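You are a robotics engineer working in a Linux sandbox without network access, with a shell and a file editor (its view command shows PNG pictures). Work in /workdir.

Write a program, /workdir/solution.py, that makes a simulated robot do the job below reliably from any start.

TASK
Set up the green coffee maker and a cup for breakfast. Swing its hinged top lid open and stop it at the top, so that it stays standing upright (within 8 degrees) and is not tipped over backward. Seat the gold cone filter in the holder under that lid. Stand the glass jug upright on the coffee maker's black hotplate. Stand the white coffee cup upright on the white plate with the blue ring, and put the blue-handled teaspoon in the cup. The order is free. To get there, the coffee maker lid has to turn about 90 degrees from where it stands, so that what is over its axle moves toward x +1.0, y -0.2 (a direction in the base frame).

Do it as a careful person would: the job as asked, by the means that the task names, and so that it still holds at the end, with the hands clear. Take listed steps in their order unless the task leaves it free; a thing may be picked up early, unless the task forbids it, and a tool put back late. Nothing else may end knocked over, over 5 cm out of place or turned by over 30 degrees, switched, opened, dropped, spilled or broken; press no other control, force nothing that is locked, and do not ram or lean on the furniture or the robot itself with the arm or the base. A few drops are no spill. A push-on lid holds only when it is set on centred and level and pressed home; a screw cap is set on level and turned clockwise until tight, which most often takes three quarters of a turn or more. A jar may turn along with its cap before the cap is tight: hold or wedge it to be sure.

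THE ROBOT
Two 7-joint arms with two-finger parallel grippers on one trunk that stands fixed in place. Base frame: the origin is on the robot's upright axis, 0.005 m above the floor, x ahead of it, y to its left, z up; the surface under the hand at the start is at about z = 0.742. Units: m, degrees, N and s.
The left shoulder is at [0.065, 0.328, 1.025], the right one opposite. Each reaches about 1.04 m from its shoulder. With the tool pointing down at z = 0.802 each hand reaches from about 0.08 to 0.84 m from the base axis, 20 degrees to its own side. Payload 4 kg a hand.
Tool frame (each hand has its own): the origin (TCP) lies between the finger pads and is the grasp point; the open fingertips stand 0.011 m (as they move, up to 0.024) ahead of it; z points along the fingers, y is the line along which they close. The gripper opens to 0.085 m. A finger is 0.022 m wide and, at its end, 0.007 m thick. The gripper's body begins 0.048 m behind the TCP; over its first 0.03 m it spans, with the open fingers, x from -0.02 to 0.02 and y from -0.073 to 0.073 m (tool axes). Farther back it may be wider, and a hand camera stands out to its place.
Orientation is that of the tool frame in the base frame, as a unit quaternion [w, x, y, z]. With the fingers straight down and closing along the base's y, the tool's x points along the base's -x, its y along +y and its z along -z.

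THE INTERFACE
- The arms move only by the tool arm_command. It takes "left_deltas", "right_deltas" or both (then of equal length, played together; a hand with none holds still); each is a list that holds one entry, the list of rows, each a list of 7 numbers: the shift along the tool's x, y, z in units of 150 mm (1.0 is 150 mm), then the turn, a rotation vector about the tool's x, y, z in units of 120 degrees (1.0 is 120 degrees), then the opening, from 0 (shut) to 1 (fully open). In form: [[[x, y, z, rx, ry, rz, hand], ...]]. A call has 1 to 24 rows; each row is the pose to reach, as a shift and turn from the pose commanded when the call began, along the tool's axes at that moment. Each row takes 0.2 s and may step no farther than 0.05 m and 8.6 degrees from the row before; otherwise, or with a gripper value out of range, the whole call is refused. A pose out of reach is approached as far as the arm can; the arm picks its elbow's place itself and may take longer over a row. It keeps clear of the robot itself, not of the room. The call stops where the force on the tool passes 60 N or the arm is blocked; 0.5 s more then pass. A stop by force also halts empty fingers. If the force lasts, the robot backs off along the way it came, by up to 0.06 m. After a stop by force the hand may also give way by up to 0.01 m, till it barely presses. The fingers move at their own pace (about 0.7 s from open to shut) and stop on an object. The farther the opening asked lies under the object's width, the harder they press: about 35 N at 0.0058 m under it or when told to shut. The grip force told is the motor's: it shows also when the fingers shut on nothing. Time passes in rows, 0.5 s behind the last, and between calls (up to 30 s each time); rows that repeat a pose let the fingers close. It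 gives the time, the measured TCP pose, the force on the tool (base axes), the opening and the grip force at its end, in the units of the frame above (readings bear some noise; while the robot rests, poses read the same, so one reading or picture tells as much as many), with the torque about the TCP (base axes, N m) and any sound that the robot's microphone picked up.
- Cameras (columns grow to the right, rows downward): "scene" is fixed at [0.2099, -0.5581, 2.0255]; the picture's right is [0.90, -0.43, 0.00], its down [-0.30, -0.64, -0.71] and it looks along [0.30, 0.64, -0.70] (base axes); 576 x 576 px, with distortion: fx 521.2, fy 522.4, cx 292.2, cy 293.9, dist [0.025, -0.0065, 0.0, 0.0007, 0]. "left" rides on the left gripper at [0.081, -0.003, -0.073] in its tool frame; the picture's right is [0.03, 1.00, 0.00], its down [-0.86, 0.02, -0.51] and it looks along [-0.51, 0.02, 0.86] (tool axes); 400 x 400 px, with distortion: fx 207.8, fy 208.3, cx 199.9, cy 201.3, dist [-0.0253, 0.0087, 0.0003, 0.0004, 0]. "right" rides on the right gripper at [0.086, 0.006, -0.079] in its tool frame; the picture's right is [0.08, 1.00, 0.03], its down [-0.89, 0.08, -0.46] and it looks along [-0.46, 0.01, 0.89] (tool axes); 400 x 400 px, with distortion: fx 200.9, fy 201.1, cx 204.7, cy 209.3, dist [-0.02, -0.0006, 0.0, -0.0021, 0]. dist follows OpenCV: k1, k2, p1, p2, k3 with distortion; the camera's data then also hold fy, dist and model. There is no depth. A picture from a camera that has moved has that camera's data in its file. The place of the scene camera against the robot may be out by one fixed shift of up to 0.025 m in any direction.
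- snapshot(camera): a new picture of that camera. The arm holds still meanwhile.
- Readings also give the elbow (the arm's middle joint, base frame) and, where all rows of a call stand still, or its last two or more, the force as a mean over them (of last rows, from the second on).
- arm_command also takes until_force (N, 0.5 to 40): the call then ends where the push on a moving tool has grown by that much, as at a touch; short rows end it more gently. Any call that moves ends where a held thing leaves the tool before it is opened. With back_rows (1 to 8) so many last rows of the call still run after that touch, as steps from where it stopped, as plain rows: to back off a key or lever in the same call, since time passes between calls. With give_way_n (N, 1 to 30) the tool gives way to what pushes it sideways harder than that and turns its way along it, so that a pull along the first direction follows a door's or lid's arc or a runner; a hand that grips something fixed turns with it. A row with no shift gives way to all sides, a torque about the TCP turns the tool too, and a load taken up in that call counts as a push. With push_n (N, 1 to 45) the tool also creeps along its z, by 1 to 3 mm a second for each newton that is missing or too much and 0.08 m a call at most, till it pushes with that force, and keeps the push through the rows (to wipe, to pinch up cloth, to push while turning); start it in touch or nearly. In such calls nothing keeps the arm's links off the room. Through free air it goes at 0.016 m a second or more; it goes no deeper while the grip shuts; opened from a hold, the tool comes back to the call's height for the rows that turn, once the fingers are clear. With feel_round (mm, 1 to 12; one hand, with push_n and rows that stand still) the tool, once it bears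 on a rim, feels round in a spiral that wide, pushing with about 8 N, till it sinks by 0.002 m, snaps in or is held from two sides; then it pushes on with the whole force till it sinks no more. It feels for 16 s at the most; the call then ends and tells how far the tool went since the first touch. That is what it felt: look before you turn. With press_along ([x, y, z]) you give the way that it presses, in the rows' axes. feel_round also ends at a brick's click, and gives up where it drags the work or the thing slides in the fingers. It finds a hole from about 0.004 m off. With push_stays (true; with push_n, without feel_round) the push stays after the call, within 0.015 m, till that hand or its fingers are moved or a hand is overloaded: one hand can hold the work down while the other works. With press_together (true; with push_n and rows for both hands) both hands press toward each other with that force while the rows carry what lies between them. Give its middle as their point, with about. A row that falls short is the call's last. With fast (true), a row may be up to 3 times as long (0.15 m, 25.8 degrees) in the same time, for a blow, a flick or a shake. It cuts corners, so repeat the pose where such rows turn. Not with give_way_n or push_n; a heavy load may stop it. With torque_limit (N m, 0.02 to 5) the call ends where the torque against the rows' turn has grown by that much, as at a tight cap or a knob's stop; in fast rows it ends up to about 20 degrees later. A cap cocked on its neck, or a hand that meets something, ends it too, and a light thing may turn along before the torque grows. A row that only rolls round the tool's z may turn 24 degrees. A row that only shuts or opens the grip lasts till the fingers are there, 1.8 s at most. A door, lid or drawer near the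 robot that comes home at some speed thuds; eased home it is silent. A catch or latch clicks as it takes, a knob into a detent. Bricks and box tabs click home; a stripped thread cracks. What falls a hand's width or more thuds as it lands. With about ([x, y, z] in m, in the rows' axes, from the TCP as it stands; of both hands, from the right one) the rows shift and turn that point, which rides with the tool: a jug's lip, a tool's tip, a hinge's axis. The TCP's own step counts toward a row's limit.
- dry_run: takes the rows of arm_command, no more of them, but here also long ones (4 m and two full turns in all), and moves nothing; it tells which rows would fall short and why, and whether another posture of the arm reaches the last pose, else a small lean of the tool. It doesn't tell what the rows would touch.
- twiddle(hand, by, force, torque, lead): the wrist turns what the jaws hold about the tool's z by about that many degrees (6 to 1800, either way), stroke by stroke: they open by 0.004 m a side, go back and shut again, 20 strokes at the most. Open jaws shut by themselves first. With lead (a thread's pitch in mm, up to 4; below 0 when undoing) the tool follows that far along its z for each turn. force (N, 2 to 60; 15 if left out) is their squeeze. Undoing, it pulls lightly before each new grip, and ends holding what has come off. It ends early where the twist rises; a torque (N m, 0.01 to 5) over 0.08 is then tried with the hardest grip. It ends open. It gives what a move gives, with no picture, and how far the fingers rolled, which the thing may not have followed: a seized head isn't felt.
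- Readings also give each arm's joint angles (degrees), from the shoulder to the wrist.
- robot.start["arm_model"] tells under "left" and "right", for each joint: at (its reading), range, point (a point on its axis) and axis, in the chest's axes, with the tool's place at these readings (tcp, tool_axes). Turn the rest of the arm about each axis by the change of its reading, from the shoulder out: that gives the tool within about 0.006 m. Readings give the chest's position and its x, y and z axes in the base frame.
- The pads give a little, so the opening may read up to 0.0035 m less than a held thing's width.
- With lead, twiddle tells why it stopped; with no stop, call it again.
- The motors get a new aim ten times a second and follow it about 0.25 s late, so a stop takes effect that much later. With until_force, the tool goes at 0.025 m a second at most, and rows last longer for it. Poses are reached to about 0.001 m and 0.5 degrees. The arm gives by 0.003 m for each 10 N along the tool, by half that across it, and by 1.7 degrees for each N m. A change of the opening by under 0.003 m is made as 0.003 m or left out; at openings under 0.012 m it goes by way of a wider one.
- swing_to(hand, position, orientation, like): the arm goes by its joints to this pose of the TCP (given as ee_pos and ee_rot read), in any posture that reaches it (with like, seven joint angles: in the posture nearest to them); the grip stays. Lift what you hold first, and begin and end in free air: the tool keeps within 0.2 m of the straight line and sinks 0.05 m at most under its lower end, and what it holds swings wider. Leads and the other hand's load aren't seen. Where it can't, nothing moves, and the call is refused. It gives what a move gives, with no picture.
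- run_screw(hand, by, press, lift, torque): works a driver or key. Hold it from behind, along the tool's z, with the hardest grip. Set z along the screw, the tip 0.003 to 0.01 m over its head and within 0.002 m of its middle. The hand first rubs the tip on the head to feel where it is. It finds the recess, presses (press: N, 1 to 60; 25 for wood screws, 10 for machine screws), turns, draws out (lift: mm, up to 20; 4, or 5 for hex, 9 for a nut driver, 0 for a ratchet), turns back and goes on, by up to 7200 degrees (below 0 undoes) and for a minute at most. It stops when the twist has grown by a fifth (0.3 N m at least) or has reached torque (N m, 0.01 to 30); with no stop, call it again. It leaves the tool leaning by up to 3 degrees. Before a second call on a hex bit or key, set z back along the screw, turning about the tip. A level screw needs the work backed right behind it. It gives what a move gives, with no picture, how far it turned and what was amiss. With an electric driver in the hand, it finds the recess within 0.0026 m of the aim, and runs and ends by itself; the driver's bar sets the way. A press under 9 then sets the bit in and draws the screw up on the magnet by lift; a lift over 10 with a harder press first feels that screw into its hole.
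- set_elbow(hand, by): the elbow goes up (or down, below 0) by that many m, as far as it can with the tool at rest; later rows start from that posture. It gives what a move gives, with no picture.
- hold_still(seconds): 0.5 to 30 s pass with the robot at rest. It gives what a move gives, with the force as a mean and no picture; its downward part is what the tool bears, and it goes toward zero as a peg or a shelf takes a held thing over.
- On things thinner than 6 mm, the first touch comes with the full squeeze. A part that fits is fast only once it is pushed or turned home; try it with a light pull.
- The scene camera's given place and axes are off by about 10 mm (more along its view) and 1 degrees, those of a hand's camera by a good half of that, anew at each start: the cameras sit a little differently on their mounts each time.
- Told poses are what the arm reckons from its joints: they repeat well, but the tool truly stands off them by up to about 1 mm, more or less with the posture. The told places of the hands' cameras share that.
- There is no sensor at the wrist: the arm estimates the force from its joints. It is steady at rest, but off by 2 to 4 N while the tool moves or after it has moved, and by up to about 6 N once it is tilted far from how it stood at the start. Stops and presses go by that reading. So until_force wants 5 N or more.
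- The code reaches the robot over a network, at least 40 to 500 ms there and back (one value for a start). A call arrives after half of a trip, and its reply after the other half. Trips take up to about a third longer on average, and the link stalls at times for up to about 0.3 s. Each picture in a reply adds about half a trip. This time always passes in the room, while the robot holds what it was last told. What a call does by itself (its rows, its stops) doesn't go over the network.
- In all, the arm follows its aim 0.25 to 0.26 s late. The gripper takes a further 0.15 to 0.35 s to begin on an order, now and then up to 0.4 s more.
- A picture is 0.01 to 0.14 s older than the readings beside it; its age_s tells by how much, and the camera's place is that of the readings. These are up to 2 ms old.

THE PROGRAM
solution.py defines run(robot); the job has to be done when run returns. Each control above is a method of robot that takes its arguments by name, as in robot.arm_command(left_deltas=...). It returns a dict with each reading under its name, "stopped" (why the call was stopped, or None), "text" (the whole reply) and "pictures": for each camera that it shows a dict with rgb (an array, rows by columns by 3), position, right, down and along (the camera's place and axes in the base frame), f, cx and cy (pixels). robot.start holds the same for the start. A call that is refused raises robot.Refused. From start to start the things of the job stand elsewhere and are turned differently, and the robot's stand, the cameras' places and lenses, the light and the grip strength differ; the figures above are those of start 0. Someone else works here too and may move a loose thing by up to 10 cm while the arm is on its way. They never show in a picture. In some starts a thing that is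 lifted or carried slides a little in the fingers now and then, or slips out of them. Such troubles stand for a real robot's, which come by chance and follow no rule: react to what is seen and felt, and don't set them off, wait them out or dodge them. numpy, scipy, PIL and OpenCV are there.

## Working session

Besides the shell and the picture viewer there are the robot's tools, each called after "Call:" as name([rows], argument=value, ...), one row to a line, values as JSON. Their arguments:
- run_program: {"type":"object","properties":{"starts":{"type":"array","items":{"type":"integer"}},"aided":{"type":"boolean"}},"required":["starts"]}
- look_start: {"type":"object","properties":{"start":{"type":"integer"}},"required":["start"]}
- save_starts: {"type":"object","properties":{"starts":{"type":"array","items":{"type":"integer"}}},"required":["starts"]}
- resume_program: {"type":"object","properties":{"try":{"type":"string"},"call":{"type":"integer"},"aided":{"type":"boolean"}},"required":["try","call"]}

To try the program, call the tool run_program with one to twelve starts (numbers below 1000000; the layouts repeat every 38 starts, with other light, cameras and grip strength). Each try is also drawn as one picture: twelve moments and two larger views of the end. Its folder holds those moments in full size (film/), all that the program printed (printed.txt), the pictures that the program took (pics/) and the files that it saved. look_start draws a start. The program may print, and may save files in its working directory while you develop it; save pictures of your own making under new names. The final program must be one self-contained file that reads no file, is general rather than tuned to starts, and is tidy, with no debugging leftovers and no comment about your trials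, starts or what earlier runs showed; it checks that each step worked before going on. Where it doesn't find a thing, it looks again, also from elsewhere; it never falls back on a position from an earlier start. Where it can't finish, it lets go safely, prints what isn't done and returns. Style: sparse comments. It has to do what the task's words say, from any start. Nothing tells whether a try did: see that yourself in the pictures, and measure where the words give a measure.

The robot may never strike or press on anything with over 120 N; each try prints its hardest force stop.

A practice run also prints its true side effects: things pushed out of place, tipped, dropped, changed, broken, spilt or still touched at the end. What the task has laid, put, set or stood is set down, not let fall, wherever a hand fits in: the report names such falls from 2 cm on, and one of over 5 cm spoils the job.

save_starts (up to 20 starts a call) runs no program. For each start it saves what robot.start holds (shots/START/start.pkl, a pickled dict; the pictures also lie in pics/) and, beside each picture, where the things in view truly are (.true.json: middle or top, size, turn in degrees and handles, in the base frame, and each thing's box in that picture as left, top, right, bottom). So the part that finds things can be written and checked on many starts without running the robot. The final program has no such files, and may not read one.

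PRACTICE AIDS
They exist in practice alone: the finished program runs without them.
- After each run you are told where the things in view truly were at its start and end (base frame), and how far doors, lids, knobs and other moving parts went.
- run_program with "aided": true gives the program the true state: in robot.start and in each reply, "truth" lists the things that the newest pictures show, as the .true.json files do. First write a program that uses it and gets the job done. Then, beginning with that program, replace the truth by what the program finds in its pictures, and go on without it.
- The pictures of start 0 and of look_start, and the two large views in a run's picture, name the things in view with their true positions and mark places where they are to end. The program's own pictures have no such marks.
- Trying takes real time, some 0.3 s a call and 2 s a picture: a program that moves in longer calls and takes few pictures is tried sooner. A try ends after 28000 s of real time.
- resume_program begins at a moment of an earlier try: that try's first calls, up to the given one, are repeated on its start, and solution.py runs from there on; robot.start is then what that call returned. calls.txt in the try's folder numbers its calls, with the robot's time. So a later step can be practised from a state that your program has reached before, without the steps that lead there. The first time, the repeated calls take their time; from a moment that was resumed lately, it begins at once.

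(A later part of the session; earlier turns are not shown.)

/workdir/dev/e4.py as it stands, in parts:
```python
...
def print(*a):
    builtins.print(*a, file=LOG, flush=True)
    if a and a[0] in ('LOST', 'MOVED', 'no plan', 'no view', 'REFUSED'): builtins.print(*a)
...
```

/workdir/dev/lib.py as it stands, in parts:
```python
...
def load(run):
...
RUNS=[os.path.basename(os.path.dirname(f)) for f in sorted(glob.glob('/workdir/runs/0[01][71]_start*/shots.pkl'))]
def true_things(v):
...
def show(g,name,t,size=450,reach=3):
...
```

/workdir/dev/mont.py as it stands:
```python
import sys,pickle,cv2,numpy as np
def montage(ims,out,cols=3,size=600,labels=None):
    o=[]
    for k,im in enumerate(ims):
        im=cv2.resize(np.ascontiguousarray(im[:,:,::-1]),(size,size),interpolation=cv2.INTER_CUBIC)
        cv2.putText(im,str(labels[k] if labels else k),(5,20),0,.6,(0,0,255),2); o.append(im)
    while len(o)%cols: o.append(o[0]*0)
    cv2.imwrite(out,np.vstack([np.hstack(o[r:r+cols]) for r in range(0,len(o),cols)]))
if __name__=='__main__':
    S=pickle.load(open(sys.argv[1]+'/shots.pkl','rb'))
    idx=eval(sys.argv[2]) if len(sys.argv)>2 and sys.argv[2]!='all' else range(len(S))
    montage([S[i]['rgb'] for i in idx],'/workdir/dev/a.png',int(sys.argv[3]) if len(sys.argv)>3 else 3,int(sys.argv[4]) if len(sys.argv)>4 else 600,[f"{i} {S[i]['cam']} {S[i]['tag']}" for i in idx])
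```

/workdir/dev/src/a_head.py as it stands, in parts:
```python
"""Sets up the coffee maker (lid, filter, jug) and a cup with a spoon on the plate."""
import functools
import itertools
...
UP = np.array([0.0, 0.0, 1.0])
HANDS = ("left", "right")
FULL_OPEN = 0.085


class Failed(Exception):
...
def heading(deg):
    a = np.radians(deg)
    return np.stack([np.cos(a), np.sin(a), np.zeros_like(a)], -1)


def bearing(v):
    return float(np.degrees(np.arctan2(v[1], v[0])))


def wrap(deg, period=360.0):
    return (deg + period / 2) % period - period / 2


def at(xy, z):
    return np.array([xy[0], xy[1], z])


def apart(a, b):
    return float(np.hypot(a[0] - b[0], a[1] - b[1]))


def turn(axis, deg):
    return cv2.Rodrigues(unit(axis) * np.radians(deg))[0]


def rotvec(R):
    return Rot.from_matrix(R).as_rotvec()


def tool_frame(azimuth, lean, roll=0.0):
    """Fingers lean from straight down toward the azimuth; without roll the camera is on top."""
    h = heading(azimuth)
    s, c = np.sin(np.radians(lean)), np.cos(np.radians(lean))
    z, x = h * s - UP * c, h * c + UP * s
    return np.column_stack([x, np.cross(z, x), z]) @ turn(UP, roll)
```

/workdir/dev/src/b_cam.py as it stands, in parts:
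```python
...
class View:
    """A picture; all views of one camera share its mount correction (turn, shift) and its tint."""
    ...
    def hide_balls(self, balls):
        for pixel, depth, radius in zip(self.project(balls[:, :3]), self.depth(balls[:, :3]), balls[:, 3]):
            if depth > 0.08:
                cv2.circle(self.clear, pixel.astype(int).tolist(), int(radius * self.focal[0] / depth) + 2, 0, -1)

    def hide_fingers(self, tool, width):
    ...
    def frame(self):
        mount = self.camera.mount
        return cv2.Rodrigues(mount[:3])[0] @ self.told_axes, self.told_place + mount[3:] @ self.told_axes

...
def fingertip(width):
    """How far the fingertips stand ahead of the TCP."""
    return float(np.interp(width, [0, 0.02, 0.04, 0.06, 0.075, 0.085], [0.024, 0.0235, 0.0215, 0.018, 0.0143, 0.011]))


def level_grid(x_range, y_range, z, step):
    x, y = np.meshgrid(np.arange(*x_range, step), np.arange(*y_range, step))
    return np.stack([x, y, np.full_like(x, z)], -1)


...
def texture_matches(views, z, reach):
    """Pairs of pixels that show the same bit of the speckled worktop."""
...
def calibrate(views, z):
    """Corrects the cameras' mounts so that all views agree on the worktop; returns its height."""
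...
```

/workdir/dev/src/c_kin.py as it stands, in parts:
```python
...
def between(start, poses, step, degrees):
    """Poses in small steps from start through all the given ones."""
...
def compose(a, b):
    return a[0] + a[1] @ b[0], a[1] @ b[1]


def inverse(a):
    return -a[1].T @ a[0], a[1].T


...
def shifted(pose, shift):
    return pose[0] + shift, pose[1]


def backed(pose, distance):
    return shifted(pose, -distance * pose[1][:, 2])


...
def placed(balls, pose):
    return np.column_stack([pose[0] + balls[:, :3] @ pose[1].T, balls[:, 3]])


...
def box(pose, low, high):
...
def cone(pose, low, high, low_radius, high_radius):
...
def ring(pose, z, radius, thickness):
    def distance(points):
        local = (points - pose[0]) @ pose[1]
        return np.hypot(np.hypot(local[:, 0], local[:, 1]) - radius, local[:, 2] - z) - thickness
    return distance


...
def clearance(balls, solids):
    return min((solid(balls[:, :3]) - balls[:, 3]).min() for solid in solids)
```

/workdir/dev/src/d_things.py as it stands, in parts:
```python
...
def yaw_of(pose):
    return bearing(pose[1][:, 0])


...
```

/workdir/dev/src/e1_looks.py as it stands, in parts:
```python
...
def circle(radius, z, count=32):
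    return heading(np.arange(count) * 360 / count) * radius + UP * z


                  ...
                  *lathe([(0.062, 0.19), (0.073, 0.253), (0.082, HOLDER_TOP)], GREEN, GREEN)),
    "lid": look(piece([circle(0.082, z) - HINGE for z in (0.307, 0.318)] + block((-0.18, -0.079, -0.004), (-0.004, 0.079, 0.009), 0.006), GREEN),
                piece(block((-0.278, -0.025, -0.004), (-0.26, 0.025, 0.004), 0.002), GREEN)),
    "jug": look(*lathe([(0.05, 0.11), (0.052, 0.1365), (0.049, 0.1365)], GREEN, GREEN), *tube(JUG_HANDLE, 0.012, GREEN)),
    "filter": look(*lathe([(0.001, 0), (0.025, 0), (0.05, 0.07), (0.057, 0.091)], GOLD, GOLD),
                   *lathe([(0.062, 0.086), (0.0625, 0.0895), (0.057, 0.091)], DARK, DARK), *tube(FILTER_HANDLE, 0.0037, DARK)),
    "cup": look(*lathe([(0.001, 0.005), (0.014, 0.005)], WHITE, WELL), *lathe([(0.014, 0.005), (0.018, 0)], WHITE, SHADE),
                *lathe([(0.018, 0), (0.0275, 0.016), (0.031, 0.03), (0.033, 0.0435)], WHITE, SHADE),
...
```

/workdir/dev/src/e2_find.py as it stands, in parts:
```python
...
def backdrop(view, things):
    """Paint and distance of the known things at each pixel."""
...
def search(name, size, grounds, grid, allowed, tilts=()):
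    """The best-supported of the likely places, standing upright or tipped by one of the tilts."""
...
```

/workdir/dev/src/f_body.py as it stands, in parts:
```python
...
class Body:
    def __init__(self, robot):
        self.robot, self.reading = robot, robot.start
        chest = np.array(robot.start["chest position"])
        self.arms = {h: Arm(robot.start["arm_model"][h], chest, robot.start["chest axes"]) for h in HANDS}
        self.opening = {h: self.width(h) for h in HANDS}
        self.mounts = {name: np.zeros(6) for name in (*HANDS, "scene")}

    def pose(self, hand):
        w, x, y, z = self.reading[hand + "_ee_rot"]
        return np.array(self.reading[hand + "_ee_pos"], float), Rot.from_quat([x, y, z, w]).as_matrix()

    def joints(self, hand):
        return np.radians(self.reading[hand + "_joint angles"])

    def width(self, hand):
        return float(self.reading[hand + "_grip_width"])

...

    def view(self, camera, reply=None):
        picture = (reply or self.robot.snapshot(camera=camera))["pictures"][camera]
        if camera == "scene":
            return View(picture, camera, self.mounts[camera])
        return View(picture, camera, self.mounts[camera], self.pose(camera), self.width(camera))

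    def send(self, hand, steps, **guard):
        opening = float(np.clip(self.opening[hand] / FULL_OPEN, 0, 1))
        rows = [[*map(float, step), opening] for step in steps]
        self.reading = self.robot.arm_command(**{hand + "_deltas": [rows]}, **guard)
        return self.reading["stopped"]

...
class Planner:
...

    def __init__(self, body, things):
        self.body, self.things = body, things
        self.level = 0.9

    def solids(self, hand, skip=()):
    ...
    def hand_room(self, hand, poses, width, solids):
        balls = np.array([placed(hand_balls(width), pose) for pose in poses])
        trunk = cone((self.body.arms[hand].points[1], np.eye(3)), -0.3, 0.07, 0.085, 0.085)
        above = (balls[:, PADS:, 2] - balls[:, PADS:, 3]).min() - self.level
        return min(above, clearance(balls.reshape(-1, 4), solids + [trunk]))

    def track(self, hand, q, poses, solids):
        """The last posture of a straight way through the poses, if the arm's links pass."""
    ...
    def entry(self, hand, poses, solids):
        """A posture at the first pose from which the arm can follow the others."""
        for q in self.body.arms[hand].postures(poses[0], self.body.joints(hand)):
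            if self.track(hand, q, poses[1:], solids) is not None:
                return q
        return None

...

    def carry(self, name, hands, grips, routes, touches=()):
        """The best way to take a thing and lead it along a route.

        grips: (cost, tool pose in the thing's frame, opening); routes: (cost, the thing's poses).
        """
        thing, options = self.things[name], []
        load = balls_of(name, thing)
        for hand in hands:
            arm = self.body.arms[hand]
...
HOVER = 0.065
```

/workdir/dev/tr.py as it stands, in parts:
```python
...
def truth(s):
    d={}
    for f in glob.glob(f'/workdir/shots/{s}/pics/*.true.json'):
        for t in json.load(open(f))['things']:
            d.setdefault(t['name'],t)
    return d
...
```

View /workdir/dev/a.png

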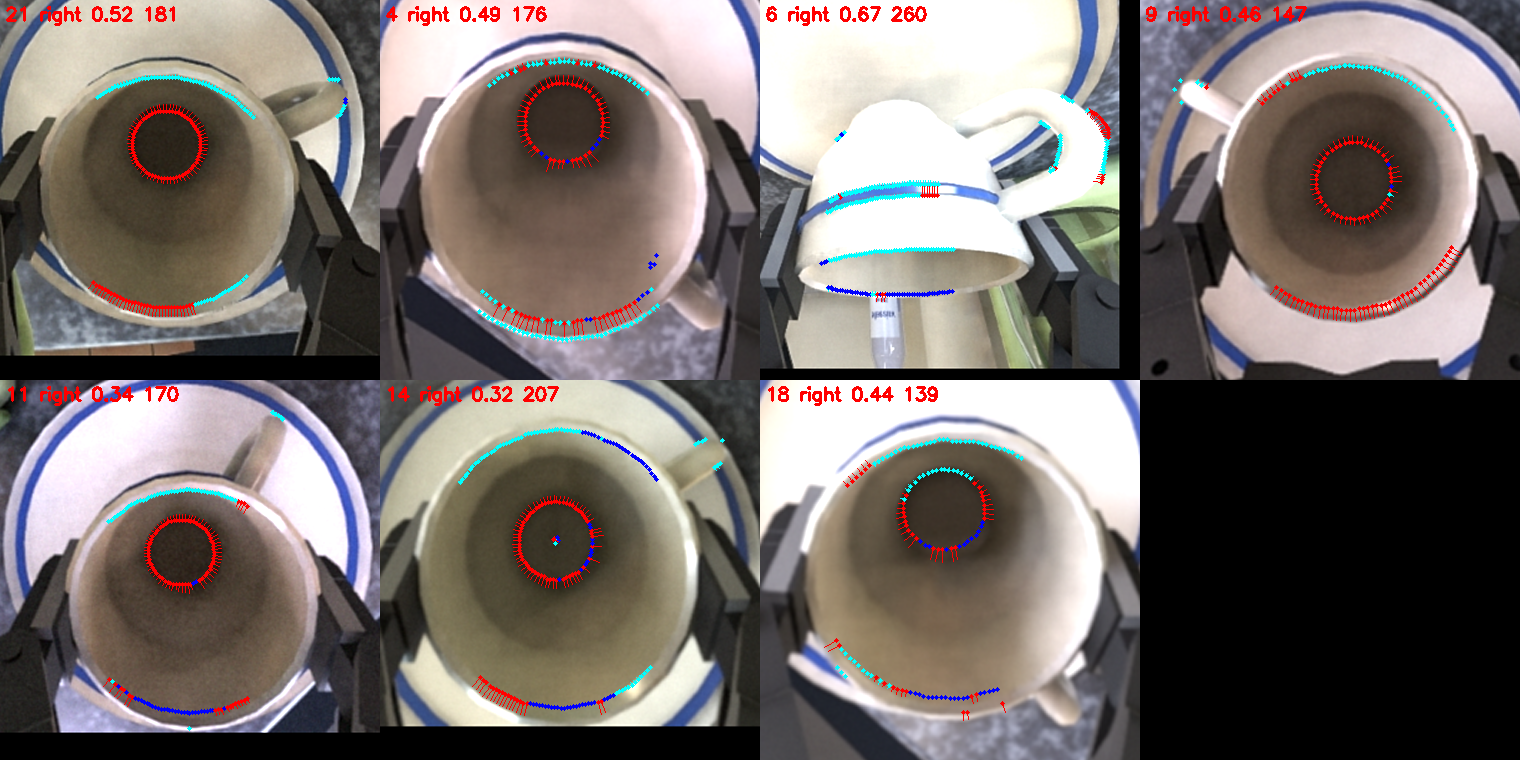

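```bash
cd /workdir/dev && sed -i 's/(0.001, 0.005), (0.014, 0.005)/(0, 0.005), (0.0156, 0.005)/; s/lathe(\[(0.014, 0.005)/lathe([(0.0156, 0.005)/; s/lathe(\[(0.001, 0), /lathe([(0, 0), /' src/e1_looks.py
export OMP_NUM_THREADS=1 OPENBLAS_NUM_THREADS=1
(python t10.py 0 > s1.txt 2>&1 & python t10.py 1 > s2.txt 2>&1; wait); cat s1.txt s2.txt | grep -o "C([^|]*" ; python t8.py | grep -E "^cup (end|hover|left|over sp)"; (python t5.py 0 > s1.txt 2>&1 & python t5.py 1 > s2.txt 2>&1; wait); cat s1.txt s2.txt | sed -E 's/\| [br] [^|]*//g'
```

```text
C(0,0) -2/2/0.62 -2/2/0.60 -2/2/0.63 
C(0,0) -3/3/0.57 -2/2/0.54 -3/3/0.53 
C(0,0) -2/2/0.63 -1/2/0.61 -3/3/0.48 
C(1,0) 0/0/0.39 1/0/0.37 -0/0/0.38 
C(0,0) 2/2/0.64 8/6/0.42 1/1/0.72 
C(1,0) 1/1/0.51 2/1/0.52 0/0/0.51 
C(0,0) 1/1/0.58 1/1/0.57 2/1/0.57 
C(0,0) 0/0/0.78 1/1/0.72 -1/1/0.80
C(0,0) 1/0/0.62 0/0/0.63 -8/6/0.52 
C(1,0) 1/1/0.38 2/1/0.36 1/1/0.35 
C(0,0) -1/1/0.50 -0/0/0.55 -1/0/0.55 
C(1,0) 1/1/0.53 1/1/0.45 2/1/0.38 
C(0,0) 4/3/0.59 3/2/0.56 3/2/0.65 
C(9,0) 11/8/0.42 15/11/0.33 10/8/0.42 
C(1,0) -1/1/0.42 -1/1/0.40 -7/6/0.60 
cup end far 28 sup 0.29 0.48 wrong 0.11 0.31 mm 1.2 3.4 deg 0.9 2.8 n 62
cup end scene 14 sup 0.49 0.60 wrong 0.19 0.30 mm 1.0 1.8 deg 0.7 3.2 n 63
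cup hover cup near 17 sup 0.70 0.82 wrong 0.10 0.18 mm 0.9 2.5 deg 0.3 0.7 n 283
cup left cup near 15 sup 0.64 0.74 wrong 0.13 0.19 mm 1.1 2.2 deg 0.2 2.6 n 147
cup over spoon far 14 sup 0.36 0.46 wrong 0.15 0.26 mm 0.7 2.4 deg 0.6 2.1 n 59
cup over spoon near 11 sup 0.23 0.58 wrong 0.09 0.39 mm 1.3 7.5 deg 1.0 2.3 n 173
1 10 M 0.74/0.56 -2.2,1.3 -0 | P 0.90/0.92 0.1,1.1 -8 | J 0.69/0.90 -1.0,0.4 1 | F 0.57/0.65 -0.1,0.7 1 | C 0.62/0.71 -1.4,0.9 0 | S 0.84/0.90 -0.6,2.1 -1 2s
30 10 M 0.74/0.56 -1.9,-0.4 1 | P 0.91/0.92 -0.6,-0.1 -2 | J 0.73/0.84 -0.1,-0.2 1 | F 0.58/0.77 -1.1,-0.2 -0 | C 0.57/0.69 -0.8,-0.2 -0 | S 0.92/0.93 -0.3,0.2 -1 2s
6 10 M 0.77/0.53 -1.0,-0.9 1 | P 0.85/0.87 -0.6,0.2 -4 | J 0.74/0.85 -0.3,-0.5 -1 | F 0.59/0.78 -0.3,0.3 -1 | C 0.50/0.75 -1.1,-0.4 -0 | S 0.82/0.83 -1.0,-0.2 -1 2s
11 11 M 0.74/0.61 -1.4,0.9 0 | P 0.85/0.85 -0.8,0.3 1 | J 0.72/0.84 -1.0,0.3 0 | F 0.75/0.82 -0.2,0.4 0 | C 0.51/0.75 -0.7,0.4 0 | S 0.86/0.85 -0.4,0.7 1 2s
18 11 M 0.74/0.65 -1.5,-0.3 1 | P 0.87/0.86 -0.7,0.2 -4 | J 0.76/0.87 -1.1,0.9 -0 | F 0.73/0.80 -0.7,-0.3 -0 | C 0.45/0.75 -1.3,-0.0 -1 | S 0.85/0.77 0.1,1.9 -0 2s
25 11 M 0.73/0.62 -0.7,0.3 0 | P 0.90/0.92 -0.1,0.6 -4 | J 0.73/0.90 -0.4,0.8 0 | F 0.65/0.73 0.0,0.6 0 | C 0.62/0.75 -0.9,0.2 -0 | S 0.86/0.88 -0.3,0.7 0 2s
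32 11 M 0.75/0.60 -1.0,0.8 0 | P 0.87/0.81 -0.6,0.3 -3 | J 0.75/0.88 -1.1,0.1 1 | F 0.60/0.68 -0.7,-0.2 -1 | C 0.49/0.77 -1.0,1.0 0 | S 0.84/0.86 -0.4,0.8 -0 2s
7 11 M 0.74/0.67 0.1,-0.0 1 | P 0.79/0.81 0.2,0.1 -2 | J 0.76/0.86 1.1,0.8 0 | F 0.64/0.81 0.4,-0.0 0 | C 0.57/0.72 0.9,-0.2 -0 | S 0.85/0.83 0.4,0.8 1 2s
21 10 M 0.75/0.57 -1.1,1.2 0 | P 0.88/0.84 -0.2,0.3 -3 | J 0.72/0.85 -0.5,0.2 0 | F 0.62/0.79 0.7,0.6 -1 | C 0.56/0.70 -0.7,0.5 1 | S 0.87/0.91 0.2,0.9 1 2s
4 10 M 0.74/0.65 -1.1,0.6 0 | P 0.81/0.84 -0.6,-0.0 1 | J 0.74/0.86 -0.1,-0.1 -0 | F 0.62/0.78 -0.1,-0.5 -0 | C 0.58/0.76 -0.4,-0.2 -0 | S 0.62/0.72 0.1,-0.1 1 2s
9 10 M 0.74/0.64 0.0,1.4 0 | P 0.81/0.81 0.9,0.5 -2 | J 0.72/0.83 0.4,0.5 -0 | F 0.71/0.76 0.6,0.9 -0 | C 0.57/0.77 -0.9,1.4 -1 | S 0.77/0.83 -0.5,1.8 -0 2s
14 11 M 0.79/0.59 -0.5,-0.2 1 | P 0.88/0.88 0.0,-0.1 -2 | J 0.71/0.83 -0.6,0.8 -0 | F 0.68/0.80 -0.1,-0.2 -1 | C 0.57/0.73 -1.1,-0.1 -1 | S 0.90/0.89 -1.1,0.3 -1 2s
2 11 M 0.77/0.63 -0.5,1.1 0 | P 0.79/0.86 0.1,1.0 -1 | J 0.71/0.82 -0.6,0.7 0 | F 0.74/0.83 -0.3,-0.2 0 | C 0.54/0.76 0.3,-0.2 -0 | S 0.86/0.87 0.0,0.0 -1 2s
28 11 M 0.78/0.62 -0.4,0.8 1 | P 0.89/0.90 0.4,0.9 -5 | J 0.70/0.87 0.0,1.2 -1 | F 0.67/0.80 0.7,1.0 1 | C 0.66/0.81 0.5,0.3 2 | S 0.86/0.85 0.2,0.3 0 2s
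5 11 M 0.75/0.60 -2.0,1.1 0 | P 0.71/0.72 -0.9,-0.3 -1 | J 0.76/0.83 -1.2,0.4 -0 | F 0.60/0.66 -0.9,0.3 -0 | C 0.52/0.71 -0.7,0.7 2 | S 0.82/0.87 -0.9,0.4 -0 2s
8 11 M 0.81/0.59 -1.3,1.4 1 | P 0.87/0.87 0.3,0.2 -3 | J 0.77/0.84 -0.9,0.7 -0 | F 0.67/0.76 1.4,-0.7 0 | C 0.56/0.74 0.4,0.6 -0 | S 0.89/0.90 0.5,0.6 -1 2s
```

```bash
cd /workdir/dev && cat > t12.py <<'E'
from lib import *
import sys,time
for r in RUNS[int(sys.argv[1])::2]:
    V,z=load(r); W=V[:6]
    for v in W: v.camera.mount[:]=0; v.camera.tint=None
    m=texture_matches(W,.9,24); cnt={c:sum(len(x[2]) for x in m if c in(x[0].cam,x[1].cam) and x[0].cam!=x[1].cam) for c in('left','right','scene')}
    z1=calibrate(W,.9); W=[v for v in W if v.camera.tint is not None]
    grid=level_grid((.25,.92),(-.4,.46),z1,STEP)
    t=search('maker',1,[backdrop(v,{}) for v in W],grid,1); tt=true_things(V[8])['maker']
    print(r[9:],cnt,len(W),'%.2f'%t.support,np.round((t.pose[0]-tt.pose[0])*1000),round(yaw_of(t.pose)-yaw_of(tt.pose)))
E
export OMP_NUM_THREADS=1 OPENBLAS_NUM_THREADS=1
(python t12.py 0 > s1.txt 2>&1 & python t12.py 1 > s2.txt 2>&1; wait); cat s1.txt s2.txt
cat > t13.py <<'E'
from lib import *
ims=[];L=[]
for r in RUNS:
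    V,z=load(r)
    for v in V:
        if v.tag=='left lid' and v.cam in('scene','right'):
            th=true_things(v); t=th.pop('lid'); g=backdrop(v,th); f=fit('lid',t,[g],HINGED)
            if f.support<(.45 if v.cam=='scene' else .3): ims.append(show(g,'lid',t,380)); L.append('%s %s %.2f %d'%(r[9:],v.cam,f.support,f.seen))
montage(ims[:10],'a.png',5,380,L)
E
python t13.py
```

```text
1 {'left': 61, 'right': 136, 'scene': 123} 6 0.53 [-4.  2.  4.] -1
30 {'left': 151, 'right': 131, 'scene': 174} 6 0.56 [-3.  0. -0.] 0
6 {'left': 147, 'right': 219, 'scene': 240} 6 0.47 [-2. -1.  1.] 1
11 {'left': 113, 'right': 201, 'scene': 232} 6 0.50 [-3.  2.  3.] 0
18 {'left': 197, 'right': 171, 'scene': 248} 6 0.57 [-0. -1. -1.] 1
25 {'left': 127, 'right': 171, 'scene': 192} 6 0.56 [ 1.  0. -3.] 0
32 {'left': 176, 'right': 149, 'scene': 211} 6 0.54 [ 1.  1. -4.] 0
7 {'left': 131, 'right': 190, 'scene': 161} 6 0.59 [ 1.  1. -5.] 0
21 {'left': 88, 'right': 198, 'scene': 196} 6 0.53 [ 1.  1. -4.] 1
4 {'left': 157, 'right': 106, 'scene': 215} 6 0.59 [-2.  0.  2.] 0
9 {'left': 134, 'right': 207, 'scene': 205} 6 0.60 [ 3.  1. -7.] 0
14 {'left': 123, 'right': 162, 'scene': 179} 6 0.51 [-1.  0.  2.] 0
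2 {'left': 162, 'right': 178, 'scene': 226} 6 0.57 [ 1.  1. -3.] 0
28 {'left': 124, 'right': 199, 'scene': 179} 6 0.53 [ 4.  2. -9.] 0
5 {'left': 89, 'right': 178, 'scene': 213} 6 0.52 [-2.  2. -3.] 0
8 {'left': 213, 'right': 180, 'scene': 303} 6 0.58 [-1.  2.  2.] 1
```

View /workdir/dev/a.png

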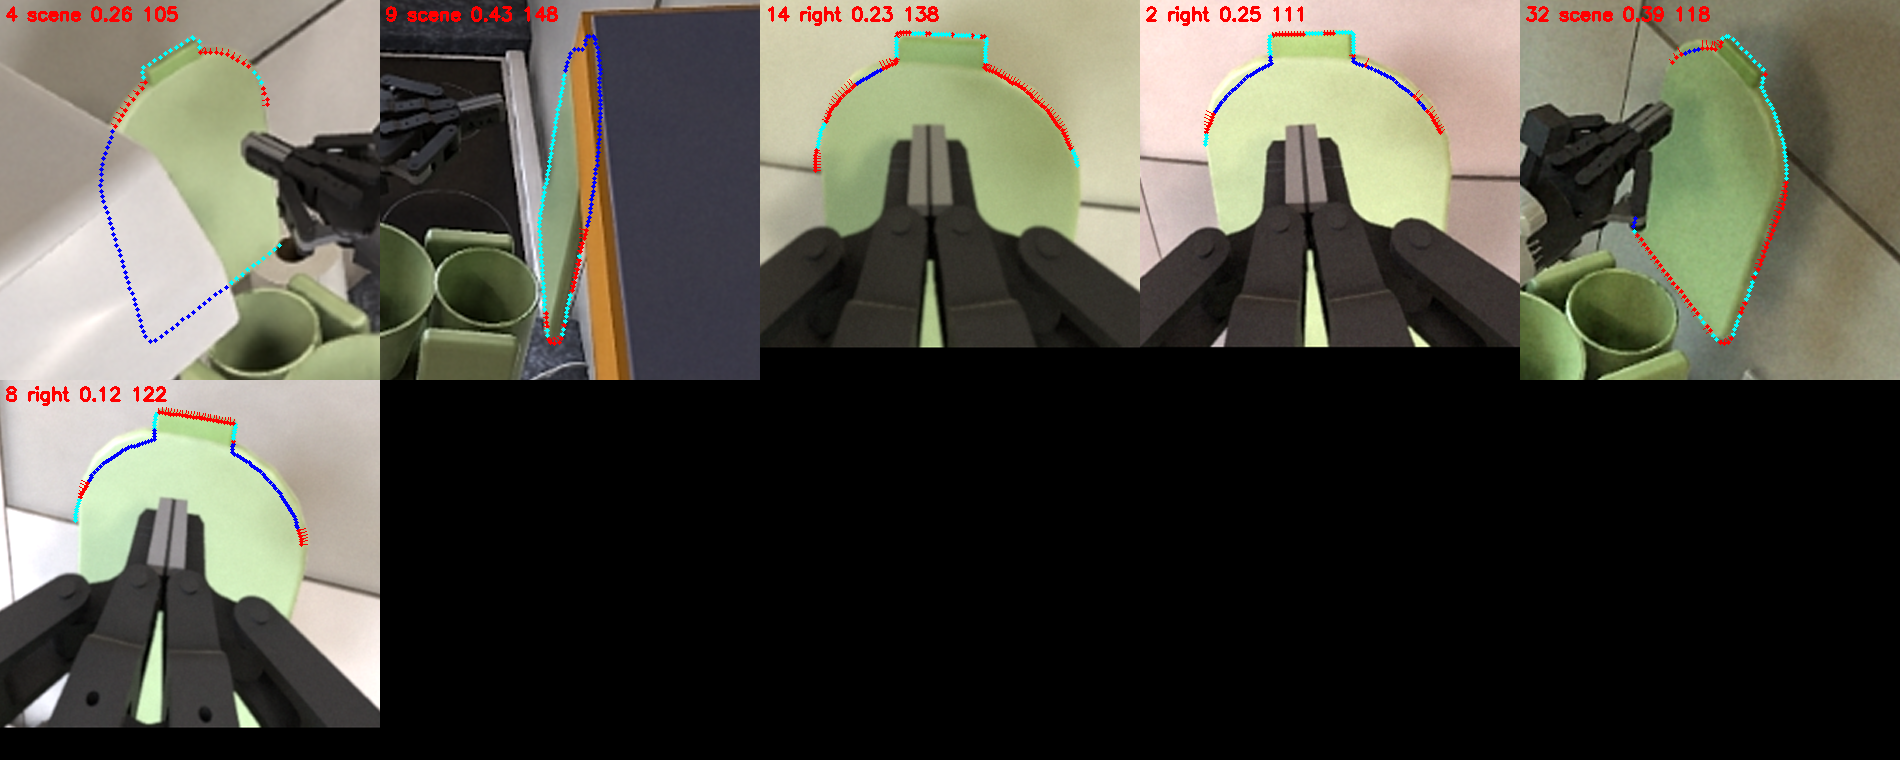

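```bash
cd /workdir/dev && cat > src/d_things.py <<'E'


# ---------------------------------------------------------------- shapes of the things
# Each thing's frame has its origin under its middle (the maker's: under the hotplate) and z up.
# x points to the maker's back, to a handle, along the filter's bar, or to the spoon's bowl.
# Cup, plate and spoon are a set: their measures are multiplied by its size.

HOTPLATE_HEIGHT, HOLDER_SEAT, HOLDER_TOP = 0.03, 0.192, 0.305
HINGE = np.array([0.181, 0.0, 0.312])
JUG_GRIP = np.array([0.079, 0.0, 0.127])
FILTER_BAR = 0.104
CUP_RADIUS, CUP_HEIGHT = 0.0335, 0.057
PLATE_FLOOR, PLATE_HEIGHT = 0.0095, 0.0215
SPOON_LENGTH = 0.138


def yaw_of(pose):
    return bearing(pose[1][:, 0])


def tilt_of(pose):
    return float(np.degrees(np.arccos(np.clip(pose[1][2, 2], -1, 1))))


def in_maker(maker, u, v, z):
    return maker.pose[0] + maker.pose[1] @ [u, v, z]


def lid_pose(maker, angle):
    return compose(maker.pose, (HINGE, turn([0, 1, 0], angle)))


def spoon_pose(cup, ahead, height, azimuth, slope):
    """The spoon sloping down toward the azimuth, its tip so far ahead of and above the cup's foot."""
    axes = turn(UP, azimuth) @ turn([0, 1, 0], slope)
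    return cup.pose[0] + cup.size * (heading(azimuth) * ahead + UP * height - axes @ [SPOON_LENGTH / 2, 0, 0.004]), axes


def solids_of(name, thing):
    """The thing's solids by their names; 'grip' is the part that goes between the fingers."""
    pose, size = thing.pose, thing.size
    if name == "maker":
        return {"base": box(pose, (-0.09, -0.08, 0), (0.185, 0.08, HOTPLATE_HEIGHT)),
                "column": box(pose, (0.066, -0.078, 0), (0.185, 0.078, HOLDER_TOP)),
                "holder": cone(pose, 0.189, 0.265, 0.061, 0.074),
                "rim": ring(pose, 0.294, 0.071, 0.012),
                "wall": box(pose, (0.27, -2, -1), (1, 2, 2)),
                "hood": box(pose, (-0.24, 0.23, 0.68), (1, 1, 2)),
                "shelf": box(pose, (0.02, -2, 0.57), (1, -0.4, 2)),
                "tap": box(pose, (0.05, -0.85, 0), (1, -0.52, 0.17))}
    if name == "lid":
        return {"back": box(pose, (-0.2, -0.083, -0.007), (0.005, 0.083, 0.011)),
                "front": cone(compose(pose, (HINGE * [-1, 0, 0], np.eye(3))), -0.007, 0.011, 0.088, 0.088),
                "tab": box(pose, (-0.279, -0.027, -0.005), (-0.25, 0.027, 0.005))}
    if name == "jug":
        return {"body": cone(pose, 0, 0.137, 0.066, 0.051), "grip": box(pose, (0.05, -0.011, 0.04), (0.112, 0.011, 0.14))}
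    if name == "filter":
        return {"body": cone(pose, 0, 0.065, 0.028, 0.054), "rim": ring(pose, 0.079, 0.054, 0.01),
                "grip": box(pose, (-0.06, -0.004, 0.08), (0.06, 0.004, 0.108))}
    if name == "cup":
        r = CUP_RADIUS * size
        return {"grip": cone(pose, 0, CUP_HEIGHT * size, r, r), "handle": box(pose, (r, -0.004, 0.3 * r), (1.95 * r, 0.004, 1.6 * r))}
    if name == "plate":
        return {"floor": cone(pose, 0, PLATE_FLOOR * size, 0.08 * size, 0.08 * size),
                "slope": ring(pose, 0.008 * size, 0.072 * size, 0.008), "rim": ring(pose, 0.014 * size, 0.085 * size, 0.0075)}
    if name == "spoon":
        half = SPOON_LENGTH * size / 2
        return {"grip": box(pose, (-half, -0.014, 0), (half, 0.014, 0.009))}
    return {"body": cone(pose, 0, 0.215, 0.052, 0.052) if name == "roll" else cone(pose, 0, 0.192, 0.037, 0.037)}


def balls_of(name, thing):
    """Balls that cover a carried thing, in its frame."""
    rings, extra = {
        "jug": ([(0.05, 0.012, 0.012), (0.042, 0.045, 0.02), (0.036, 0.085, 0.02), (0.04, 0.125, 0.012)],
                [(0.099, 0, 0.05, 0.013), (0.095, 0, 0.11, 0.015)]),
        "filter": ([(0.02, 0.008, 0.008), (0.028, 0.042, 0.016), (0.054, 0.082, 0.009)], []),
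        "cup": ([(0.013, 0.01, 0.01), (0.023, 0.03, 0.012), (0.023, 0.047, 0.012)], [(0.05, 0, 0.033, 0.016)]),
        "spoon": ([], [(x, 0, 0.004, 0.01) for x in np.linspace(-0.062, 0.058, 7)]),
    }[name]
    return thing.size * np.array([(*(heading(a)[:2] * r), z, ball) for r, z, ball in rings for a in range(0, 360, 30)] + extra)
E
python - <<'E'
p='src/e1_looks.py'; s=open(p).read()
s=s.replace("circle(0.082, z) - HINGE for z in (0.307, 0.318)","circle(0.083, z) - HINGE - [0.003, 0, 0] for z in (0.307, 0.318)")
s=s.replace("(-0.278, -0.025, -0.004)","(-0.28, -0.025, -0.004)")
open(p,'w').write(s)

p='src/f_body.py'; s=open(p).read()
s=s.replace('''        self.mounts = {name: np.zeros(6) for name in (*HANDS, "scene")}''','''        self.cameras = {name: Thing(name=name, mount=np.zeros(6), tint=None) for name in CAMERAS}''')
a=s.index("    def view(self"); b=s.index("    def send(")
s=s[:a]+'''    def view(self, camera, reply=None):
        view = View((reply or self.robot.snapshot(camera=camera))["pictures"][camera], self.cameras[camera])
        for hand in HANDS:
            if hand == camera:
                view.hide_fingers(self.pose(hand), self.width(hand))
            else:
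                view.hide_balls(self.balls(hand))
        return view

'''+s[b:]
s=s.replace('''    def __init__(self, body, things):
        self.body, self.things = body, things
        self.level = 0.9
''','''    def __init__(self, body, scene):
        self.body, self.scene, self.things = body, scene, scene.things
''').replace("self.level","self.scene.level")
a=s.index("    def carry(self")
s=s[:a]+'''    def load_passes(self, hand, name, route):
        """Whether the carried thing keeps off everything but what it starts from and lands on."""
        start, load = self.things[name].pose, balls_of(name, self.things[name])
        for poses, skip in (([start, *route.way, route.landing[0]], [name]), (route.landing, [name, *route.onto])):
            balls = np.vstack([placed(load, pose) for pose in between(poses[0], poses[1:], 0.02, 12)])
            for solid in self.solids(hand, skip):
                if clearance(balls, [solid]) < min(0.004, clearance(placed(load, start), [solid]) - 0.002):
                    return False
        return True

    def carry(self, name, grips, routes):
        """The cheapest hand, grip and route with which the thing can be taken and landed, or None."""
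        options = []
        for hand in HANDS:
            solids = self.solids(hand, [(name, "grip")])
            for grip in grips:
                take = compose(self.things[name].pose, grip.pose)
                reach = [backed(take, gap) for gap in (HOVER, HOVER / 2, 0)]
                room = self.hand_room(hand, reach, grip.opening, solids) if all(map(self.body.arms[hand].may_reach, reach)) else -1
                if room > 0.002:
                    cost = grip.cost + 300 * max(0.0, 0.014 - room)
                    options += [(cost + route.cost, hand, grip, take, room, k) for k, route in enumerate(routes)]
        passes = functools.cache(lambda hand, k: self.load_passes(hand, name, routes[k]))
        solids, tried = {hand: self.solids(hand, [name]) for hand in HANDS}, collections.Counter()
        for _, hand, grip, take, room, k in sorted(options, key=lambda option: option[0]):
            poses = [backed(take, HOVER), take, *tool_poses(routes[k], grip.pose)]
            if tried[hand, id(grip)] > 12 or not all(map(self.body.arms[hand].may_reach, poses)) or not passes(hand, k):
                continue
            if self.hand_room(hand, between(poses[2], poses[3:], 0.025, 10), grip.opening, solids[hand]) > min(0.008, room - 0.001):
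                posture = self.entry(hand, poses, solids[hand])
                if posture is not None:
                    return Thing(name=name, hand=hand, posture=posture, route=routes[k], grip=grip.pose, opening=grip.opening, width=grip.width)
                tried[hand, id(grip)] += 1
        return None

    def can_follow(self, plan, poses):
        return self.track(plan.hand, self.body.joints(plan.hand), poses, self.solids(plan.hand, [plan.name])) is not None

    def onward(self, plan, routes):
        """The nearest landing that the thing in the hand can be taken to."""
        (p, R), solids = self.things[plan.name].pose, self.solids(plan.hand, [plan.name])

        def effort(route):
            return route.cost + 30 * np.linalg.norm(route.landing[0][0] - p) + 5 * np.linalg.norm(rotvec(R.T @ route.landing[0][1]))

        for route in sorted(routes, key=effort):
            route.way = []
            poses = tool_poses(route, plan.grip)
            path = between(self.body.pose(plan.hand), poses, 0.025, 10)
            if self.hand_room(plan.hand, path, plan.opening, solids) > 0 and self.load_passes(plan.hand, plan.name, route) and self.can_follow(plan, poses):
                return route
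        raise Failed("there is no way on from here")


def tool_poses(route, grip):
    poses = [compose(pose, grip) for pose in (*route.way, *route.landing)]
    return [*poses, backed(poses[-1], HOVER)]
'''
open(p,'w').write(s)
p='src/a_head.py'; s=open(p).read()
s=s.replace("import functools","import collections\nimport functools").replace("FULL_OPEN = 0.085\n",'CAMERAS = (*HANDS, "scene")\nFULL_OPEN = 0.085\nHOVER = 0.065\n')
open(p,'w').write(s)
E
cat > src/g_plans.py <<'E'


# ---------------------------------------------------------------- grips and routes
# A grip is the tool's pose in the thing's frame. A route lists the thing's poses on the way and in landing.

def pinch(cost, point, axes, width, opening, depth):
    """The grip whose fingertips, shut to that width, end so deep past the point."""
    return Thing(cost=cost, pose=(point + axes[:, 2] * (depth - fingertip(width)), axes), width=width, opening=opening)


def angle_between(a, b):
    return np.linalg.norm(rotvec(a.T @ b))


def jug_grips(jug):
    return [pinch(abs(lean - 68) / 15, JUG_GRIP, tool_frame(180, lean), 0.022, 0.05, 0.018) for lean in (68, 60, 76)]


def jug_routes(things):
    """Low over the worktop where it is free, up to the hotplate, then in under the holder with the handle outward."""
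    maker, (p, R) = things["maker"], things["jug"].pose
    low, high = 0.012, HOTPLATE_HEIGHT + 0.011
    routes = []
    for handle, side in itertools.product(range(105, 256, 15), (135, 155, 180)):
        end = maker.pose[1] @ turn(UP, handle)

        def out(distance, z):
            return in_maker(maker, *heading(side)[:2] * distance, z), end

        cost = abs(handle - 150) / 60 + abs(side - 150) / 60 + angle_between(R, end) / 2
        ways = [(p + UP * low, R), out(0.2, low), out(0.2, high)], [(at(p, maker.pose[0][2] + high), R)]
        routes += [Thing(cost=cost + k, way=way, landing=[out(0.145, high), out(0, high), out(0, HOTPLATE_HEIGHT)], onto=["maker"])
                   for k, way in enumerate(ways)]
    return routes


def filter_grips(cone_filter):
    return [pinch(abs(lean - 52) / 15, UP * FILTER_BAR, tool_frame(azimuth, lean), 0.0065, 0.04, 0.015)
            for azimuth in (0, 180) for lean in (52, 60, 44, 66)]


def filter_routes(things):
    """Up beside the maker, over the holder and down into it."""
    maker, (p, R) = things["maker"], things["filter"].pose
    over = in_maker(maker, 0, 0, HOLDER_TOP + 0.022)
    beside = over + min(0.165, apart(p, over)) * heading(bearing(p - over))
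    routes = []
    for yaw, swing in itertools.product(range(0, 360, 15), (0, -15, 15)):
        end = turn(UP, yaw)
        high = end @ turn([0, 1, 0], swing)
        routes.append(Thing(cost=abs(swing) / 8 + angle_between(R, end) / 2, way=[(p + UP * 0.13, R), (beside, high)], onto=["maker"],
                            landing=[(over, high), (over - UP * 0.09, end), (in_maker(maker, 0, 0, HOLDER_SEAT + 0.004), end)]))
    return routes


def cup_grips(cup):
    r = CUP_RADIUS * cup.size
    return [pinch(abs(lean - 25) / 30 + roll / 180, UP * 1.2 * r, tool_frame(azimuth, lean, roll), 2 * r, FULL_OPEN, 0.012)
            for azimuth in range(0, 360, 15) for lean, roll in ((25, 0), (10, 0), (40, 0), (55, 0), (5, 180), (20, 180))]


def cup_routes(things):
    maker, plate, (p, R) = things["maker"], things["plate"], things["cup"].pose
    goal = plate.pose[0] + UP * PLATE_FLOOR * plate.size
    z = plate.pose[0][2] + PLATE_HEIGHT * plate.size + 0.016
    routes = []
    for angle, detour in itertools.product(range(-120, 121, 30), (0, 0.05, 0.1)):
        middle = (p + goal) / 2
        middle = middle + detour * heading(bearing(middle - maker.pose[0]))
        end = turn(UP, yaw_of((p, R)) + angle)
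        routes.append(Thing(cost=abs(angle) / 120 + detour * 5, way=[(at(p, z), R), (at(middle, z), turn(UP, angle / 2) @ R)],
                            landing=[(at(goal, z), end), (goal, end)], onto=["plate"]))
    return routes


def spoon_grips(spoon):
    grips = []
    for along, lean, roll, side in itertools.product((-0.28, -0.2, -0.36), (20, 10, 30, 0, -12), (0, 180), (0, -12, 12)):
        R = turn([1, 0, 0], side) @ tool_frame(0, lean, roll)
        tip = np.array([along * SPOON_LENGTH * spoon.size + 0.007 * np.sign(lean), 0, 0.011 * abs(R[2, 0]) + 0.016 * abs(R[2, 1]) + 0.001])
        grips.append(pinch(abs(along + 0.28) * 8 + abs(lean - 18) / 20 + abs(side) / 5, tip, R, 0.0115 * spoon.size, 0.032, 0))
    return grips


def spoon_routes(things):
    """Bowl first and steeply down into the cup, then over till the handle is near the rim."""
    cup, (p, R) = things["cup"], things["spoon"].pose
    routes = []
    for azimuth, detour in itertools.product(range(0, 360, 15), (0, 0.07)):
        middle = at((p + cup.pose[0]) / 2, cup.pose[0][2] + CUP_HEIGHT * cup.size + 0.045)
        middle = middle + detour * heading(bearing(middle - things["maker"].pose[0]))
        angle = wrap(azimuth - yaw_of((p, R)))
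        landing = [spoon_pose(cup, ahead, height, azimuth, slope)
                   for ahead, height, slope in ((0, CUP_HEIGHT + 0.018, 65), (0.007, 0.023, 65), (0.01, 0.009, 55))]
        routes.append(Thing(cost=abs(angle) / 120 + detour * 5, landing=landing, onto=["cup", "plate"],
                            way=[(p + UP * 0.03, R), (middle, turn(UP, angle / 2) @ R @ turn([0, 1, 0], 20))]))
    return routes


def turning_grips(name, thing):
    """Grips from above, with which the wrist can turn a thing where it stands."""
    if name == "jug":
        return [pinch(abs(lean - 15) / 60, JUG_GRIP + [-0.004, 0, 0.002], tool_frame(180, lean, roll), 0.022, 0.05, 0.014)
                for lean in (0, 15, 30, 45) for roll in (0, 180)]
    if name == "filter":
        return [pinch(abs(lean) / 60, UP * FILTER_BAR, tool_frame(180, lean, roll), 0.0065, 0.04, 0.014)
                for lean in (0, -20, 20) for roll in (0, 180)]
    return WAYS[name][0](thing)


def turning_routes(thing, goal):
    (p, R), (place, end) = thing.pose, goal
    short = wrap(yaw_of(goal) - yaw_of(thing.pose))
    routes = []
    for angle in (short, short - np.copysign(360, short)):
        if abs(angle) < 230:
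            way = [(p + (place - p) * t + UP * 0.012, turn(UP, angle * (t - 1)) @ end) for t in (1 / 3, 2 / 3)]
            routes.append(Thing(cost=abs(angle) / 180, way=[(p + UP * 0.012, R), *way], landing=[shifted(goal, UP * 0.012), goal], onto=[]))
    return routes


WAYS = {"jug": (jug_grips, jug_routes), "filter": (filter_grips, filter_routes),
        "cup": (cup_grips, cup_routes), "spoon": (spoon_grips, spoon_routes)}


def lid_push(maker, angles, azimuth, leans):
    """Poses of the shut fingers with the upper edge of their tips under the lid's tab."""
    poses = []
    for angle in angles:
        R = maker.pose[1] @ tool_frame(azimuth, np.interp(angle, [0, 90], leans))
        touch = compose(lid_pose(maker, angle), (np.array([-0.269, 0, -0.004]), np.eye(3)))[0]
        poses.append((touch - R @ [0.011, 0.006 * np.clip(azimuth / 5, -1, 1), fingertip(0)], R))
    return poses
E
cat tr.py; python - <<'E'
import sys; sys.path.insert(0,'/workdir/dev')
from lib import *
from tr import *
R={}
for i in range(38):
    t=truth(i); o=true_things(Thing(truth=t)); m=o['maker']
    for n in ('jug','filter','cup','plate','spoon'):
        if n in o:
            l=compose(inverse(m.pose),o[n].pose); R.setdefault(n,[]).append([*l[0][:2],yaw_of(l)])
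    for n in ('hob plus key','tap spout'):
        if n in t: R.setdefault(n,[]).append([*((np.array(t[n].get('pivot',t[n]['centre']))-m.pose[0])@m.pose[1])[:2],0])
    if 'oven temperature dial' in t: R.setdefault('room',[]).append([0,0,bearing(t['oven temperature dial']['axis'])-yaw_of(m.pose)])
    R.setdefault('maker',[]).append([*m.pose[0][:2],yaw_of(m.pose)])
for n,x in R.items(): print(n,np.round(np.min(x,0),3),np.round(np.max(x,0),3))
E
```

```text
import json,glob,pickle,numpy as np
def truth(s):
    d={}
    for f in glob.glob(f'/workdir/shots/{s}/pics/*.true.json'):
        for t in json.load(open(f))['things']:
            d.setdefault(t['name'],t)
    return d
def start(s): return pickle.load(open(f'/workdir/shots/{s}/start.pkl','rb'))Traceback (most recent call last):
  File "<stdin>", line 6, in <module>
  File "/workdir/dev/lib.py", line 33, in true_things
    o['maker']=standing(np.array(h['top'])-UP*.03,bearing(np.array(l['pivot'])-h['top']),lid=l['now'],size=1)
               ^^^^^^^^
NameError: name 'standing' is not defined. Did you mean: 'heading'?
```

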